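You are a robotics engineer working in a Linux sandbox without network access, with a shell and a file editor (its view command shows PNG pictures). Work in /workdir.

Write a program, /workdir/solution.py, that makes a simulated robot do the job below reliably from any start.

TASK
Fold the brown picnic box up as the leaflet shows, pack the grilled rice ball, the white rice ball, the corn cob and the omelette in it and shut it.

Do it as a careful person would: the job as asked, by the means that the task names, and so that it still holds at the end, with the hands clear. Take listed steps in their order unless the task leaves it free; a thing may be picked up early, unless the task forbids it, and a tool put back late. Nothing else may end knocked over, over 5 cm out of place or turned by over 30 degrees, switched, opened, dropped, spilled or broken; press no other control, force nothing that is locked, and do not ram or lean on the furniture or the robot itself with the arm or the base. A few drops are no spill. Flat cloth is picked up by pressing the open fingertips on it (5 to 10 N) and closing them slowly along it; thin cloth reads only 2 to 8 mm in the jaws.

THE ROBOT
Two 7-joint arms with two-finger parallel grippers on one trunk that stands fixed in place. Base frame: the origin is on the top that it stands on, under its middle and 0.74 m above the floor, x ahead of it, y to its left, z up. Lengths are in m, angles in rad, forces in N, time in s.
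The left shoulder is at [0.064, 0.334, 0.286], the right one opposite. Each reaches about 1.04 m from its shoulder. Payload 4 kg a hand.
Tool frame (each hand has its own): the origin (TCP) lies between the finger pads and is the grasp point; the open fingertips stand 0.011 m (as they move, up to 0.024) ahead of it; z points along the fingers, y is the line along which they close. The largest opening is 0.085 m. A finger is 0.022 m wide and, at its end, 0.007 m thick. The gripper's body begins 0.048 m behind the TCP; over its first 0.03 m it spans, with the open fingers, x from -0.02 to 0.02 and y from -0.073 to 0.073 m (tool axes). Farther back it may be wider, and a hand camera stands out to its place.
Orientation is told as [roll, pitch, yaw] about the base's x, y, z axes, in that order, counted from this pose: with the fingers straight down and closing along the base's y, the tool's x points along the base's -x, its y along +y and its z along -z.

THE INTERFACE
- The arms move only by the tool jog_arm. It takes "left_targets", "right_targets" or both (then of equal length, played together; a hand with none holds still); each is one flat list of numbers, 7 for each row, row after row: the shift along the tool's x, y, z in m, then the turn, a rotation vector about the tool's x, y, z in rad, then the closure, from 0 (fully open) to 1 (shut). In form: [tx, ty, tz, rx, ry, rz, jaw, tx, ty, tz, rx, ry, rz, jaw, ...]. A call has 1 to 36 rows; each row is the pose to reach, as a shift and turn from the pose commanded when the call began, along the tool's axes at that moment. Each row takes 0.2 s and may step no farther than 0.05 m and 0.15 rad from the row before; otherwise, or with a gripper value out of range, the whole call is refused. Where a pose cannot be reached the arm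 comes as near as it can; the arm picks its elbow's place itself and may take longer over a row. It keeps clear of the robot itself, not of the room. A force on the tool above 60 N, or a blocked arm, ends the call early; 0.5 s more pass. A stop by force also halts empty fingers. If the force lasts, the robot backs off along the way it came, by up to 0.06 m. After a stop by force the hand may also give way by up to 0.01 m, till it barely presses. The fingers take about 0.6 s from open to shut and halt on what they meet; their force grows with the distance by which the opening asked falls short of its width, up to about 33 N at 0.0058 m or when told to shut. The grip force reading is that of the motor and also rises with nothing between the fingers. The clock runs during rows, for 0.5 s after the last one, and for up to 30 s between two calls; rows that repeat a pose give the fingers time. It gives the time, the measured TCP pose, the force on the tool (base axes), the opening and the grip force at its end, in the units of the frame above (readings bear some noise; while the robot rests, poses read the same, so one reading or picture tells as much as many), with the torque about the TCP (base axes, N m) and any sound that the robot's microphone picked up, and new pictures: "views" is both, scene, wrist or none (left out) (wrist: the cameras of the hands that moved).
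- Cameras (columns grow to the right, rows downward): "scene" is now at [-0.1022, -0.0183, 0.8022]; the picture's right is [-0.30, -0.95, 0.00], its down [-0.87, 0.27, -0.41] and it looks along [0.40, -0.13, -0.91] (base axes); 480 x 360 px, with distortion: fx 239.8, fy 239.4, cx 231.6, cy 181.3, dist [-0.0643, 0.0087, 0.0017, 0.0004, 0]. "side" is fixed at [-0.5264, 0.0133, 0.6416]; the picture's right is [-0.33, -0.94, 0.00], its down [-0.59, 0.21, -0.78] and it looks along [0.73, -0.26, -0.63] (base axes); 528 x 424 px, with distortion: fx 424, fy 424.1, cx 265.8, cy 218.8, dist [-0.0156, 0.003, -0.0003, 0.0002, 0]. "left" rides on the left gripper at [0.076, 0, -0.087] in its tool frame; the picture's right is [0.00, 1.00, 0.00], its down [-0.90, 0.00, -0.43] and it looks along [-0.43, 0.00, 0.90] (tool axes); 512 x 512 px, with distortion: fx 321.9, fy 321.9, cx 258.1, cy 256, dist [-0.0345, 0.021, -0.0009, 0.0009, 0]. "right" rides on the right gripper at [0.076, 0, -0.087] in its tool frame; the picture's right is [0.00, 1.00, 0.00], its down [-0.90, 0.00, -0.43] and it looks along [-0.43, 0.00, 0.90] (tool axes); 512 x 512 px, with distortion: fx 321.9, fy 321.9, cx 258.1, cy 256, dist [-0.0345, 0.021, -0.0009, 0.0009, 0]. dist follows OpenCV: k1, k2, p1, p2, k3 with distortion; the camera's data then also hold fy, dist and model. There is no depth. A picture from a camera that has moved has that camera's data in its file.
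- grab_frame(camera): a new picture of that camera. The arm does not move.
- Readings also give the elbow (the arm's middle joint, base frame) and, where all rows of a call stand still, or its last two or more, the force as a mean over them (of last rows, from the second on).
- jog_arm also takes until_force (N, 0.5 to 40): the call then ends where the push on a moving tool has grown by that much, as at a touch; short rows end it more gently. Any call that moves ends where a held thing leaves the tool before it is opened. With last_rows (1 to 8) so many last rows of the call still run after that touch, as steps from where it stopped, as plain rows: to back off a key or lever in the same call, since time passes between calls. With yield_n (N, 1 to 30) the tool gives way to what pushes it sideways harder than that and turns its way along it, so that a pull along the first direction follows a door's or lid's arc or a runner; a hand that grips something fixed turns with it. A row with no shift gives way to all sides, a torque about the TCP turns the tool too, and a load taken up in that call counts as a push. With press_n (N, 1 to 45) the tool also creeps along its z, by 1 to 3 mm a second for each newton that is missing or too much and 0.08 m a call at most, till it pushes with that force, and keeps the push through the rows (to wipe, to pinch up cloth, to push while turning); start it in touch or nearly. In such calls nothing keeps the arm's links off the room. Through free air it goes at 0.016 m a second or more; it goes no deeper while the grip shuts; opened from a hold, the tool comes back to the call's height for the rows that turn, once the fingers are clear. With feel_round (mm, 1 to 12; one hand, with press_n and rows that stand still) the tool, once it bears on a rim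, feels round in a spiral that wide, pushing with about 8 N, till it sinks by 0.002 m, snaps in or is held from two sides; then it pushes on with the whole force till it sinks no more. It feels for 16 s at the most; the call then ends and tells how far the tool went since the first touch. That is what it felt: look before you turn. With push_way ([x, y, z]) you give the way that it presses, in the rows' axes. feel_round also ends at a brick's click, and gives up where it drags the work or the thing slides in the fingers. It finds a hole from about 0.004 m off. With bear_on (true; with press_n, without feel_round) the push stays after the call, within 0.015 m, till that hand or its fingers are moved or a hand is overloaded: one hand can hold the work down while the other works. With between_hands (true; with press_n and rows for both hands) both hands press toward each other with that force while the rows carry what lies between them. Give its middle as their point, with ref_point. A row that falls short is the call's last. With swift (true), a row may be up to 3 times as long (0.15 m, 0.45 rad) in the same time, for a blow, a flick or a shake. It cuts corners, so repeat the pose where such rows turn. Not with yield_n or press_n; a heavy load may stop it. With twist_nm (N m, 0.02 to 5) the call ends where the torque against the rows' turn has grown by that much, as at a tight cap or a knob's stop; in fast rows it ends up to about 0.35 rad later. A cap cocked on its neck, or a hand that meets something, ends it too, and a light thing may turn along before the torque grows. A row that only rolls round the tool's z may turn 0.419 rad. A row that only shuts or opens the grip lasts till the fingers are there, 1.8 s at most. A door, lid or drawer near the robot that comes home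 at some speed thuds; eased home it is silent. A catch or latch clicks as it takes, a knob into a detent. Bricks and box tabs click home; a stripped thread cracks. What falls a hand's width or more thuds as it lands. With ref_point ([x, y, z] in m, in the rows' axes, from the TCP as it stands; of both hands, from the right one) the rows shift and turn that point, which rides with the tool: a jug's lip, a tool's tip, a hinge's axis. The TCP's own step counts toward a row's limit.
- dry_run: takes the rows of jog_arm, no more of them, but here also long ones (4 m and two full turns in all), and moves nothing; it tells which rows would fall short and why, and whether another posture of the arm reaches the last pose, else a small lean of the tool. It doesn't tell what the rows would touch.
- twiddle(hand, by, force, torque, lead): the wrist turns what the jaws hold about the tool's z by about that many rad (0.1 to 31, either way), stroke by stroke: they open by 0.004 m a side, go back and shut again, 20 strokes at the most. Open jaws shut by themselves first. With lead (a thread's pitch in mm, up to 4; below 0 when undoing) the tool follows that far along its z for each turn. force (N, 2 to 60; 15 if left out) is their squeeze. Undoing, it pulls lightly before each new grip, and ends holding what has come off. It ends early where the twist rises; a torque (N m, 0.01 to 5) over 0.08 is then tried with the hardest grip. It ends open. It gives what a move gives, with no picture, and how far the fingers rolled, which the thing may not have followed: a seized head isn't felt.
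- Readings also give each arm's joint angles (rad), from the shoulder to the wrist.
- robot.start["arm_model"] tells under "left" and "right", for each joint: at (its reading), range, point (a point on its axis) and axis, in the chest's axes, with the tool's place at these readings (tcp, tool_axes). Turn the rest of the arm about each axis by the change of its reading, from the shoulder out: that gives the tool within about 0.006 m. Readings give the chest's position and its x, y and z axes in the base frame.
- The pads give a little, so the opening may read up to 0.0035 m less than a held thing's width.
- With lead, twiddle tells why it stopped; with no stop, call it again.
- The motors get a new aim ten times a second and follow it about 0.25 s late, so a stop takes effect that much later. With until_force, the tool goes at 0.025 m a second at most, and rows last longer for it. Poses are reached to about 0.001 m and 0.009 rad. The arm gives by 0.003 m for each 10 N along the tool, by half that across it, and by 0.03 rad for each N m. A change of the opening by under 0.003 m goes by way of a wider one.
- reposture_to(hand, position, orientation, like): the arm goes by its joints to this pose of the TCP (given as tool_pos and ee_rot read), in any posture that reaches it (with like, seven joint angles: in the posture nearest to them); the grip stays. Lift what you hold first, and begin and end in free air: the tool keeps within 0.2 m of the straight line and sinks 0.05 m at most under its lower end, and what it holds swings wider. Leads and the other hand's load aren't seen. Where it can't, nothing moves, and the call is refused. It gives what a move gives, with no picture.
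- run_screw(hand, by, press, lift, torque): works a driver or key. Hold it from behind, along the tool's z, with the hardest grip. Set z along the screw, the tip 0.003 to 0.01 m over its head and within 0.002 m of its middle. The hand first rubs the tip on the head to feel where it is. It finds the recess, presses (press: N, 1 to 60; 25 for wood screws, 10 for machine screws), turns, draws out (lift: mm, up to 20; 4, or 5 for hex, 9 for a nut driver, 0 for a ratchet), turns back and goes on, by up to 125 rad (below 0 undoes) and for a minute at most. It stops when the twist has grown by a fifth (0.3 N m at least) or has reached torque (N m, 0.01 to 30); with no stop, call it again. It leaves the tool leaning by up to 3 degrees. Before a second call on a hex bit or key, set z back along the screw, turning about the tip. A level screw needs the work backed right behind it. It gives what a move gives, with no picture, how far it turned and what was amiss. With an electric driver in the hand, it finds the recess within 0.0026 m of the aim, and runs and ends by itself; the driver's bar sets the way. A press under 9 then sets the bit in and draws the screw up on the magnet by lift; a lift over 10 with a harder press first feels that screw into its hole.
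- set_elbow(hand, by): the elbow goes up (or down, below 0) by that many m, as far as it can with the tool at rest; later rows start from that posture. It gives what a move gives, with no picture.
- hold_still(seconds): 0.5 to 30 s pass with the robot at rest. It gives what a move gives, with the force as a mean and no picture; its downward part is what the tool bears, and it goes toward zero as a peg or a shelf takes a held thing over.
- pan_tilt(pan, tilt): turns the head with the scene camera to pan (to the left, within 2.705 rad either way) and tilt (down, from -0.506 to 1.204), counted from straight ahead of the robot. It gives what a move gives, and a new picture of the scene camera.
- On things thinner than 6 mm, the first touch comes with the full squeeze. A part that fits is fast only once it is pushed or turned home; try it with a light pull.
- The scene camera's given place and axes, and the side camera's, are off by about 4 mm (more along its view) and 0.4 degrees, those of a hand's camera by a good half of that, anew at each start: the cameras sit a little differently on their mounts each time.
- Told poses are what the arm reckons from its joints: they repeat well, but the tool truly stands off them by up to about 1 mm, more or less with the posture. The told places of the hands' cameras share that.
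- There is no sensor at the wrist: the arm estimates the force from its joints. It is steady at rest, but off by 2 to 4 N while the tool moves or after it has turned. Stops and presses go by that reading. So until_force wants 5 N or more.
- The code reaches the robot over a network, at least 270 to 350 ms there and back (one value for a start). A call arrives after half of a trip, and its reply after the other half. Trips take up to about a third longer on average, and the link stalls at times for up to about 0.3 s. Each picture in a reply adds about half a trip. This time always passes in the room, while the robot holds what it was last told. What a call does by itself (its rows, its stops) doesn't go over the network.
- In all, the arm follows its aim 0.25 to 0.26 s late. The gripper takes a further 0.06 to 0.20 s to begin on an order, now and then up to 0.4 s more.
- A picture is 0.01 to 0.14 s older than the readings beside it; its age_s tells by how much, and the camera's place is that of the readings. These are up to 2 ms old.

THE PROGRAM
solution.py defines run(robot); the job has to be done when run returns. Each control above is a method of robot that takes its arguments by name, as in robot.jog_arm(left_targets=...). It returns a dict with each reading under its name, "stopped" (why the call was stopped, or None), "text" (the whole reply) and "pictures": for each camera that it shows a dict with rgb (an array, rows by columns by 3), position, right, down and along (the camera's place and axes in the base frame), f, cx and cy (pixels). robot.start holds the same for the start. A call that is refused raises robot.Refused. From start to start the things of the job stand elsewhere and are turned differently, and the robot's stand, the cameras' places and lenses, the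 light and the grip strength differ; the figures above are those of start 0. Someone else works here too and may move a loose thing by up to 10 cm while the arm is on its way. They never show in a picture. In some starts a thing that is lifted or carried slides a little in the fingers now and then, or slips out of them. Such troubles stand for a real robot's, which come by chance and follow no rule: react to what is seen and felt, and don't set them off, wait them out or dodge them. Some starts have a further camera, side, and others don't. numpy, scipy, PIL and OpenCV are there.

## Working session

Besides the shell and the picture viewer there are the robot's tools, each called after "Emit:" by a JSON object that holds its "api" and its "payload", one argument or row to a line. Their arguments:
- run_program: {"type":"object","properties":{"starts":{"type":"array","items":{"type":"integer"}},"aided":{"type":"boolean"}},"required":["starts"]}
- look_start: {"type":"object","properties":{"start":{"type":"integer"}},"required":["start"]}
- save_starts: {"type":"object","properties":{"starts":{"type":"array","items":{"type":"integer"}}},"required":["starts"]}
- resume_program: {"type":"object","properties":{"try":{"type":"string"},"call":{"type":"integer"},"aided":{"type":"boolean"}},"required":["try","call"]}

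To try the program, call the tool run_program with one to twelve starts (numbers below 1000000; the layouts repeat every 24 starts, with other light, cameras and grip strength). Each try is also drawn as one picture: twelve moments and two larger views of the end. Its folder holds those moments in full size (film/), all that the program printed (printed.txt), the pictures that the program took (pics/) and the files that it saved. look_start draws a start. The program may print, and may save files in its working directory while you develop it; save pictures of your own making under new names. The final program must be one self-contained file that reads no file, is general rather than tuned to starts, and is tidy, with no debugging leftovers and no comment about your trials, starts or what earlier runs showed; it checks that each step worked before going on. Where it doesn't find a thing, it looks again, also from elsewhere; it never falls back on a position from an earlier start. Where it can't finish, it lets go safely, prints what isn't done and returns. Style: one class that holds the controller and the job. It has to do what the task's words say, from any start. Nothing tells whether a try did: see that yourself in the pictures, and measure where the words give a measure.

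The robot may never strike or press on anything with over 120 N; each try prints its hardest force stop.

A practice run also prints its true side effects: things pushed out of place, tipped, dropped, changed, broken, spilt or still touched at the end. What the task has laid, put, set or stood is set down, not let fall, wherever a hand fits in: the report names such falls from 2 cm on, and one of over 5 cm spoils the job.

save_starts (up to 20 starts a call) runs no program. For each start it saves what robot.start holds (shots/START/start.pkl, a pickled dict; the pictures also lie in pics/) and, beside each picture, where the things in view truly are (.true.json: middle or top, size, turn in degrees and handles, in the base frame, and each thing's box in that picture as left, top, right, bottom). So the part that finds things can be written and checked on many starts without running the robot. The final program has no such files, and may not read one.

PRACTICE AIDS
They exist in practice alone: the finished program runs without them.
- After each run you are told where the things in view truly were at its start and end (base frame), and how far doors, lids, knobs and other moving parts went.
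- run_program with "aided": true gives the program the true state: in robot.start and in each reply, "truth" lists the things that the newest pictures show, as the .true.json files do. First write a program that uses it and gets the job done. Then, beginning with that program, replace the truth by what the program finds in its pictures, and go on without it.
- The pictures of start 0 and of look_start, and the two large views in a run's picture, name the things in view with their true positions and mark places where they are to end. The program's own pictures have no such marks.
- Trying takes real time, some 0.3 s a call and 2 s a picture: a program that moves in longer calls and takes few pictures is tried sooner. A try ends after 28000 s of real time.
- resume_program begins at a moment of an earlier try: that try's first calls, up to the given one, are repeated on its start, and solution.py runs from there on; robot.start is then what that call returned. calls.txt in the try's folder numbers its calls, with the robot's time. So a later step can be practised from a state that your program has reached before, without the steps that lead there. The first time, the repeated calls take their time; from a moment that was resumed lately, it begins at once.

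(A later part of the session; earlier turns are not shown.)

```bash
cd /workdir && cat src/e_job.py | head -230
```

```text
    # ---------------------------------------------------------------- choosing the next step

    def fold_plan(self, how, box):
        """The best way to follow a recipe with the box in this place, or None."""
        if self.box_room(box[:2, 3], yaw_of(box), how.swept) < MARGIN:
            return None
        works, plans = self.moves(how.works, box), []
        spots = placed(np.linalg.inv(self.table) @ box, [hold.poses[-1][:3, 3] for hold in how.holds])
        borne = np.flatnonzero((np.abs(spots[:, :2]) < TABLE_HALF - 0.03).all(1))
        for hand in HANDS:
            own = [move for move in works if move.hand == hand]
            sample = [how.holds[i] for i in self.random.permutation(borne)[:500]]
            holds = own and self.moves(sample, box, [OTHER[hand]])
            if holds and how.reliefs:
                plans.append(self.relay(own, holds, self.moves(how.reliefs, box, [OTHER[hand]])))
            elif holds:
                plans.append(self.pair(own, holds, box[:3, :3] @ how.along))
        return min(filter(None, plans), key=lambda plan: plan.cost, default=None)

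    def carry_bulges(self, start, goal, blocks):
        """The bulges, with their costs, that make the way between two frames short, clear and safely over the table."""
        bulges = np.linspace(-.6, .6, 25)
        ways = np.array([bulging(start, goal, bulge, 30) for bulge in bulges])
        gaps = self.hand_gap(np.insert(ways, 3, 0, axis=2)[:, :, None] + CARRIED, blocks)
        edges = (TABLE_HALF - np.abs(placed(np.linalg.inv(self.table), ways)[..., :2])).min(-1)
        lengths = np.linalg.norm(np.diff(ways, axis=1), axis=2).sum(1)
        costs = lengths * (1.5 + 2 * (crowding(gaps) + crowding(edges - .04)).mean(1)) - 0.6
        return [(bulges[i], max(costs[i], 0)) for i in np.argsort(costs)[[0, 2, 5]]]

    def pack_plan(self, name, box):
        """The best way to take a food to a free corner of the box in this place, or None."""
        food, foods = self.foods[name], self.other_foods(name, box)
        by_board = block_gap(np.append(food.frame[:3, 3], .05)[None], [(self.board, BOARD)]) < 0
        height = max(by_board * BOARD[2] + 0.002 - food.frame[2, 3], 0.004)
        others = foods + panel_blocks(box, self.angles, list(PANELS)[1:])
        blocks = self.surroundings(False) + others
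        vacant = block_gap(np.insert(placed(box, SLOTS), 3, .026, axis=1)[:, None], foods) > 0
        slots = [box @ pose(slot) for slot in SLOTS[vacant]]
        goals = np.array([box @ cornered(food, corner, yaw) for corner in CORNERS[vacant] for yaw in range(0, 360, 30)])
        bulges = [self.carry_bulges(food.frame, slot, blocks) for slot in slots]
        best = None
        for lean, hand in itertools.product(LEANS, HANDS if slots else ()):
            grips, choices, bound = food_grips(food, lean, height), [], best.cost - 0.3 if best else np.inf
            reachable = self.within_reach(hand, food.frame @ [grip.poses[1] for grip in grips])
            for grip in itertools.compress(grips, reachable):
                taking = block_gap(hand_spheres(food.frame @ grip.poses[1], grip.openings[1]), others)
                if taking > 0 and grip.penalty < bound:
                    leaving = block_gap(hand_spheres(goals @ grip.poses[2], grip.openings[2] + FOOD_RELEASE), others)
                    costs = grip.penalty + 60 * (max(.012 - taking, 0) + np.maximum(.008 - leaving, 0))
                    free = np.flatnonzero((leaving > 0) & (costs < bound))
                    choices += [(grip._replace(penalty=costs[i] + cost), food.frame, goals[i], bulge)
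                                for i in free[self.within_reach(hand, goals[free] @ grip.poses[2])]
                                for bulge, cost in bulges[i // 12] if costs[i] + cost < bound]
            choices.sort(key=lambda choice: choice[0].penalty + self.random.random())
            strokes = self.clear_between_poses([packing(*choice) for choice in choices[:50]], blocks)
            for move in self.moves(strokes, np.eye(4), [hand], with_board=False)[:1]:
                if not best or move.cost < best.cost:
                    best = Plan(move.cost, move)
        return best

    def clear_between_poses(self, strokes, blocks):
        """The packing strokes that keep the hand clear of the blocks all the way while it carries the food."""
        covers = (hand_spheres(s.poses[3:-3], s.openings[3]) for s in strokes)
        return [s for s, cover in zip(strokes, covers)
                if self.hand_gap(np.linspace(cover[:-1], cover[1:], 4), blocks).min() > .014]

    def plans(self, recipes, box):
        """The plans for those of the steps that can be done with the box in this place; foods go in their order."""
        plans = {}
        for name, how in recipes.items():
            plan = self.fold_plan(how, box) if how else self.pack_plan(name, box)
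            if plan:
                plans[name] = plan
            elif name in FOODS:
                break
        return plans

    def choose(self, names):
        """The next of these steps and its plan; the box is first shifted if that makes them easier."""
        recipes = {name: None if name in FOODS else recipe(name, self.angles) for name in names}
        self.chart_table()
        plans = self.plans(recipes, self.box)
        for shifts in range(4):
            if plans and plans[next_step(plans)].cost < EASY_COST + shifts:
                break
            way = self.way_to_better_place(recipes, worth(plans))
            if way is None:
                break
            self.shift_box(way)
            plans = self.plans(recipes, self.box)
        if not plans:
            raise Trouble("the hands cannot get at the " + " or the ".join(names))
        return next_step(plans), plans[next_step(plans)]

    # ---------------------------------------------------------------- shifting the box

    def ways_for_box(self):
        """Chains of places (x, y, yaw) along which the box can slide, with their costs; cheap ones tend to come first.

        A fingertip can draw the flat blank along, but cannot turn it.
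        """
        here, points = place_of(self.box), card_points([self.angles])
        middle = (36, 36, 45)
        places = here + (np.stack(np.indices((73, 73, 90)), -1) - middle) * LATTICE
        on_table = (np.abs((places[:, :, 0, :2] - self.table[:2, 3]) @ self.table[:2, :2]) < TABLE_HALF).all(-1)
        on_table[0], on_table[:, 0] = False, False

        def room_for(local):
            room = np.full(places.shape[:3], -1.0)
            room[on_table] = np.stack([self.box_room(places[on_table, 0, :2], yaw, local)
                                       for yaw in places[0, 0, :, 2]], -1)
            return room

        def short_of(margin, feet):
            room = room_for(np.concatenate([points, feet]))
            steps = np.linalg.norm((places - here) / LATTICE, axis=-1)
            return room < np.minimum(room[middle] - 0.003 + margin * steps / 7.5, margin)

        cramped = short_of(BOX_MARGIN, FLOOR_FEET)
        # Flat card passes under the robot's feet, but is better kept from them; the floor must not end under one.
        tolls = LATTICE[0] * np.where(room_for(points[::2] + EZ) > 0, 1.0, 2.0) * np.where(cramped, 10, 1)
        tolls[short_of(BOX_MARGIN / 3, FLOOR_FEET * [.35, 1, 1])] = np.inf
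        if not self.walls():
            tolls[:, :, np.arange(90) != middle[2]] = np.inf
        costs, before = cheapest_ways(tolls, middle)
        floor = np.concatenate([along_outline(PANELS["floor"].outline * share, .04) for share in (1, .4)])
        goals = np.flatnonzero(np.isfinite(costs) & (costs > 0) & ((room_for(floor + EZ) > 0) & ~cramped).ravel())
        for goal in goals[np.argsort((costs[goals] + 0.05) ** 2 * self.random.random(len(goals)))]:
            cells = [goal]
            while before[cells[-1]] >= 0:
                cells.append(before[cells[-1]])
            way = places.reshape(-1, 3)[cells[::-1]]
            way[:, 2] = np.unwrap(way[:, 2], period=360)
            yield costs[goal], np.concatenate([way[:-1:2], way[-1:]])

    def way_to_better_place(self, recipes, present_worth):
        """The places along which to shift the box so that the steps become easier, or None."""
        found = []
        for count, (cost, way) in enumerate(itertools.islice(self.ways_for_box(), 4000)):
            if count > 40 and len(found) >= 8 or count > (150 if present_worth else 500) and (found or present_worth):
                break
            gain = worth(self.plans(recipes, flat_pose(*way[-1]))) - present_worth - 0.3
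            if gain > 0 and self.can_shift(way):
                found.append((gain - cost, way))
        return max(found, key=lambda item: item[0])[1] if found else None

    def walls(self):
        """The walls by which the box can be held."""
        return [name for name in SIDES + ("front",) if name not in self.pending]

    def shifting_move(self, way):
        """A move that takes the box as far along the way as one grip can, and the rest of the way."""
        grips = [grip for wall in self.walls() for grip in wall_grips(wall, self.angles)]
        grips = grips or clear_of_card(press_strokes([(0, .015, 0)]), [self.angles])
        box = flat_pose(*way[0])
        shifts = [np.linalg.inv(box) @ flat_pose(*place) for place in way[1:None if self.walls() else 5]]
        while shifts:
            moves = self.moves([carrying(grip, shifts) for grip in grips], box)
            if moves:
                return moves[0], way[len(shifts):]
            shifts = shifts[:len(shifts) * 2 // 3]
        return None, way

    def can_shift(self, way):
        move, rest = self.shifting_move(way)
        return move is not None and (len(rest) == 1 or self.can_shift(rest))

    def shift_box(self, way):
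        """Slide the box along the way, by a wall or, while it is flat, under a fingertip."""
        while len(way) > 1 and not apart(self.box, flat_pose(*way[0]), (.04, .04, 5)):
            move, way = self.shifting_move(np.concatenate([[place_near(self.box, way[0])], way[1:]]))
            if move is None:
                return
            planned = self.box
            self.reach(move)
            self.take_hold(move, DRAG_FORCE)
            pressed = self.aim[move.hand] @ np.linalg.inv(move.stroke.poses[1])
            self.play(move, first=2 + bool(self.walls()), last=-2, shift=pressed)
            self.set_opening(move.hand, move.stroke.openings[-1])
            self.play(move, first=-1)
            self.box, self.holder = flat_pose(*way[0]) @ np.linalg.inv(planned) @ self.box, None
            self.measure_box(FIRM if self.walls() else LOOSE, guesses=[self.box, planned])

    # ---------------------------------------------------------------- the steps

    def box_shift(self):
        """Measure by how much the box stands off the place for which the moves were planned."""
        planned = self.box
        self.measure_box(FIRM)
        if apart(planned, self.box, (.008, .008, 3)):
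            raise Amiss("the box is not where it was")
        return self.box @ np.linalg.inv(planned)

    def take_hold(self, hold, force):
        """Pinch a wall, press on the card or, with no force, stand by it; returns how far the box has shifted."""
        hand, contact = hold.hand, hold.stroke.poses[1]
        self.holder = hand
        if hold.stroke.openings[0]:
            self.ease_to(hand, contact)
            self.set_opening(hand, 0)
        elif force:
            self.touch_down(hand, contact, force)
        else:
            self.ease_to(hand, contact)
        return self.box_shift()

    def crease(self, plan, shift):
        """Fold a panel right over and keep it pressed there till the crease has set."""
        self.play(plan.work, last=16, shift=shift)
        self.press_down(plan.work.hand, CREASE_FORCE)
        self.reading = self.robot.hold_still(seconds=0.5 if "wing" in self.tried else DWELL)
        self.play(plan.work, first=16, shift=shift)

    def turn_ear(self, plan, shift):
        self.play(plan.work, shift=shift)

    def roll_front(self, plan, shift):
        self.play(plan.work, last=-2, shift=shift)
        self.reading = self.robot.hold_still(seconds=DWELL)
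        self.play(plan.work, first=-2, shift=shift)

    def pinch(self, move, key, shift):
        """Play one leg of a stroke that has springy card between the fingers; returns the width between them."""
        for _ in range(4):
            try:
                self.play(move, key, key + 1, shift)
                break
            except Trouble as trouble:
                # When the card gives way between the fingers, the robot takes that for a lost grip.
                if "left the tool" not in str(trouble):
```

```bash
cd /workdir && cat src/e_job.py | tail -n +231
```

```text
                    raise
        return self.reading[move.hand + "_gripper_width"]

    def tuck_front(self, plan, shift):
        work = plan.work
        self.play(work, last=5, shift=shift)
        caught = any(self.pinch(work, key, shift) > .03 and self.reading[work.hand + "_grip_force"] > 18
                     for key in range(5, 9))
        if caught or all(self.pinch(work, key, shift) > .012 for key in (9, 9, 8, 9, 9, 8, 9, 9)):
            self.set_opening(work.hand, MAX_OPENING)
            raise Trouble("the inner wall is caught across the fingers")
        if [self.pinch(work, key, shift) for key in (10, 11, 12, 12)][-1] > .004:
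            self.set_opening(work.hand, MAX_OPENING)
            raise Trouble("the inner wall has sprung open again")
        self.play(work, first=13, last=-1, shift=shift)
        self.press_down(work.hand, TAB_FORCE)
        self.play(work, first=-1, shift=shift)

    def raise_back(self, plan, shift):
        self.play(plan.work, last=10, shift=shift)
        self.reading = self.robot.hold_still(seconds=DWELL)
        self.play(plan.work, first=10, last=-2, shift=shift)
        self.set_opening(plan.work.hand, plan.work.stroke.openings[-1])
        self.play(plan.work, first=-1, shift=shift)

    def shut_lid(self, plan, shift):
        """Push the lid over against the other hand's stop; then that hand presses it home while the flap is tucked."""
        _, work, stop, relief = plan
        self.play(stop, first=2, shift=shift)
        self.play(work, last=7, shift=shift)
        self.angles, self.holder = lid_at_stop(self.angles), work.hand
        self.jog(stop.hand, stop.stroke.poses[1::-1], rows=3)
        self.travel({stop.hand: self.rest_posture(stop.hand, work.spheres)})
        self.play(work, first=7, last=10, shift=shift)
        self.angles["lid"] = 70
        self.travel({relief.hand: relief.joints[0]})
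        self.play(relief, last=2, shift=shift)
        self.holder = relief.hand
        self.play(work, first=10, last=14, shift=shift)
        for tucking, pressing in zip(shift @ work.stroke.poses[14:16], shift @ relief.stroke.poses[2:]):
            self.jog(work.hand, [tucking], rows=5, partner=[pressing])
        self.play(work, first=16, shift=shift)
        self.reading = self.robot.hold_still(seconds=2 * DWELL)

    def lift(self, hand):
        """Ease the hand off what it presses on, and raise it clear."""
        rise = max(HOVER + .04 - self.aim[hand][2, 3], .05)
        self.jog(hand, [pose(EZ * height) @ self.aim[hand] for height in (0.012, rise)], rows=3)

    def fold(self, name, plan):
        """Fold a panel as planned and see that it stays."""
        action = {"inner": self.roll_front, "front": self.tuck_front, "back": self.raise_back, "lid": self.shut_lid,
                  **dict.fromkeys(EARS, self.turn_ear)}.get(name, self.crease)
        self.reach(plan.hold, plan.work)
        shift = self.take_hold(plan.hold, 0 if name == "lid" else HOLD_FORCE)
        self.tried = name
        action(plan, shift)
        self.set_opening(self.holder, plan.hold.stroke.openings[0])
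        self.lift(self.holder)
        self.holder = None
        if name == "lid":
            self.withdraw()
        self.measure_box(LOOSE)
        if name in self.pending:
            raise Amiss(f"the {name} has not stayed folded")

    def pack(self, name, plan):
        """Take a food from where it lies and set it down in the box."""
        move, food = plan.work, self.foods[name]
        hand, planned, (poses, openings, _, _) = move.hand, food.frame, move.stroke
        self.reach(move)
        for height in (0.035, 0):
            if not self.note_food(name, [food], self.look(planned[None, :3, 3], [hand]), planned, (.11, .11)):
                self.lost[name] = planned
                raise Trouble(f"the {name} is not to be seen where it was")
            if apart(planned, self.foods[name].frame, (.006, .006, 12)):
                raise Amiss(f"the {name} is not where it was")
            shift = self.foods[name].frame @ np.linalg.inv(planned)
            self.ease_to(hand, pose(EZ * height) @ shift @ poses[1])
        self.play(move, first=2, last=3, shift=shift)
        self.check_grip(name, move)
        try:
            self.play(move, first=3, last=4, shift=shift)
            self.play(move, first=4, last=-3)
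            self.check_grip(name, move)
            self.ease_to(hand, pose(EZ * 0.014) @ poses[-3])
        except Trouble:
            self.put_back(name, move)
            raise
        self.jog(hand, poses[-3:-2], rows=3, until_force=TOUCH_FORCE)
        self.set_opening(hand, openings[-1])
        self.play(move, first=-1)
        self.measure_box(FIRM)
        goal = poses[-3] @ np.linalg.inv(poses[1]) @ planned
        seen = self.note_food(name, [food], self.look(goal[None, :3, 3], [hand]), goal, (.03, .03))
        if not (seen and self.in_box(name)):
            self.lost[name] = goal
            raise Trouble(f"the {name} is not to be seen in the box")

    def in_box(self, name, slack=0.028):
        """Whether a food keeps within this much of the free part of the floor."""
        food = self.foods[name]
        rim = placed(np.linalg.inv(self.box) @ food.frame, np.insert(food.outline, 2, 0, axis=1))
        return np.abs(rim - np.clip(rim, CORNERS.min(0), CORNERS.max(0)))[:, :2].max() < slack

    def count_as_packed(self, name):
        food = self.foods.pop(name)
        self.packed[name] = food._replace(frame=np.linalg.inv(self.box) @ food.frame)
        self.pending = [other for other in self.pending if other != name]

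    def tidy(self, name):
        """Move a food that lies astray in the box to a corner, if the fingers can get at it."""
        astray = np.linalg.norm(placed(self.box, SLOTS) - self.foods[name].frame[:3, 3], axis=1).min() > 0.015
        plan = (astray or not self.in_box(name, 0.005)) and self.pack_plan(name, self.box)
        if plan:
            self.pack(name, plan)
        self.count_as_packed(name)

    def lay_flat(self, name):
        """Tip a food that has come to rest on its edge over to the side where there is room."""
        food, strokes = self.foods[name], []
        blocks = self.other_foods(name, self.box) + panel_blocks(self.box, self.angles, list(PANELS)[1:])
        for way in (EY, -EY):
            landing = placed(food.frame, way * (.015 + food.height / 2) + EZ * .02)
            room = min(self.hand_gap(np.append(landing, .01)[None], self.surroundings(False) + blocks),
                       (TABLE_HALF - np.abs(placed(np.linalg.inv(self.table), landing)[:2])).min() - .04)
            strokes += [s for s in topple_strokes(food, way, 4 * crowding(room))
                        if block_gap(hand_spheres(food.frame @ s.poses, 0)[:, PADS:], blocks).min() > 0]
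        moves = self.moves(strokes, food.frame, with_board=False)
        if not moves:
            raise Trouble(f"the hands cannot get at the {name}")
        self.reach(moves[0])
        self.lost[name] = food.frame
        self.touch_down(moves[0].hand, moves[0].stroke.poses[1], TOUCH_FORCE)
        self.play(moves[0], first=2, shift=self.aim[moves[0].hand] @ np.linalg.inv(moves[0].stroke.poses[1]))
        self.hunt_food(name, [food.frame[:3, 3]] * 2, [])
        if self.stands_on_edge(name):
            raise Amiss(f"the {name} still stands on its edge")

    def stands_on_edge(self, name):
        return self.foods[name].height > FORMS[name][0].height

    def gripping(self, move):
        return self.reading[move.hand + "_gripper_width"] > move.stroke.openings[2] + 0.0008

    def check_grip(self, name, move):
        if not self.gripping(move):
            raise Trouble(f"the {name} is not in the fingers")

    def put_back(self, name, move):
        """Carry a food back along its way and set it down where it was taken, or note where it was lost."""
        self.reading = self.robot.hold_still(seconds=1)
        if self.gripping(move):
            way = move.stroke.poses[3:-3]
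            nearest = np.linalg.norm(way[:, :2, 3] - self.tool(move.hand)[:2, 3], axis=1).argmin()
            self.jog(move.hand, way[nearest::-1], rows=3)
            self.jog(move.hand, move.stroke.poses[1:2], rows=3, until_force=TOUCH_FORCE)
        else:
            self.lost[name] = flat_pose(*place_of(self.tool(move.hand)))

    def free_hands(self):
        """Let go with both hands and raise them, the holding one last."""
        for hand in sorted(HANDS, key=lambda hand: hand == self.holder):
            self.jog(hand, [pose(EZ * 0.002) @ self.tool(hand)], rows=3)
            if self.tool(hand)[2, 3] < 0.3:
                self.set_opening(hand, min(self.opening[hand] + 0.016, MAX_OPENING))
                self.lift(hand)
        self.holder = None

    def withdraw(self):
        """Take both arms out of the way; a lid that is not shut then springs back."""
        for hand in sorted(HANDS, key=lambda hand: -self.tool(hand)[2, 3]):
            with contextlib.suppress(Trouble):
                self.travel({hand: self.rest_posture(hand)})
        if self.tried == "lid":
            self.angles.update(SPRUNG_LID)

    def do_step(self):
        names = [name for stage in STAGES if self.pending[0] in stage for name in stage if name in self.pending]
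        if names[0] in FOODS and self.stands_on_edge(names[0]):
            self.lay_flat(names[0])
        elif names[0] in FOODS and self.in_box(names[0]):
            self.tidy(names[0])
        else:
            name, plan = self.choose(names)
            (self.pack if name in FOODS else self.fold)(name, plan)
        self.spent.clear()

    def do_job(self):
        setbacks, sure = Counter(), False
        while self.pending:
            left = len(self.pending)
            try:
                (self.do_step if sure else self.survey)()
                sure = True
            except (Trouble, self.robot.Refused) as trouble:
                self.free_hands()
                setbacks[left] += 1
                sure = isinstance(trouble, Amiss) and not self.tried
                if setbacks[left] > MAX_SETBACKS:
                    print(f"Stopped: {trouble}. Not done: {', '.join(self.pending)}.")
                    break
                print(f"Trying again: {trouble}.")
        if self.box is not None:
            self.withdraw()


def run(robot):
    PicnicPacker(robot).do_job()
```

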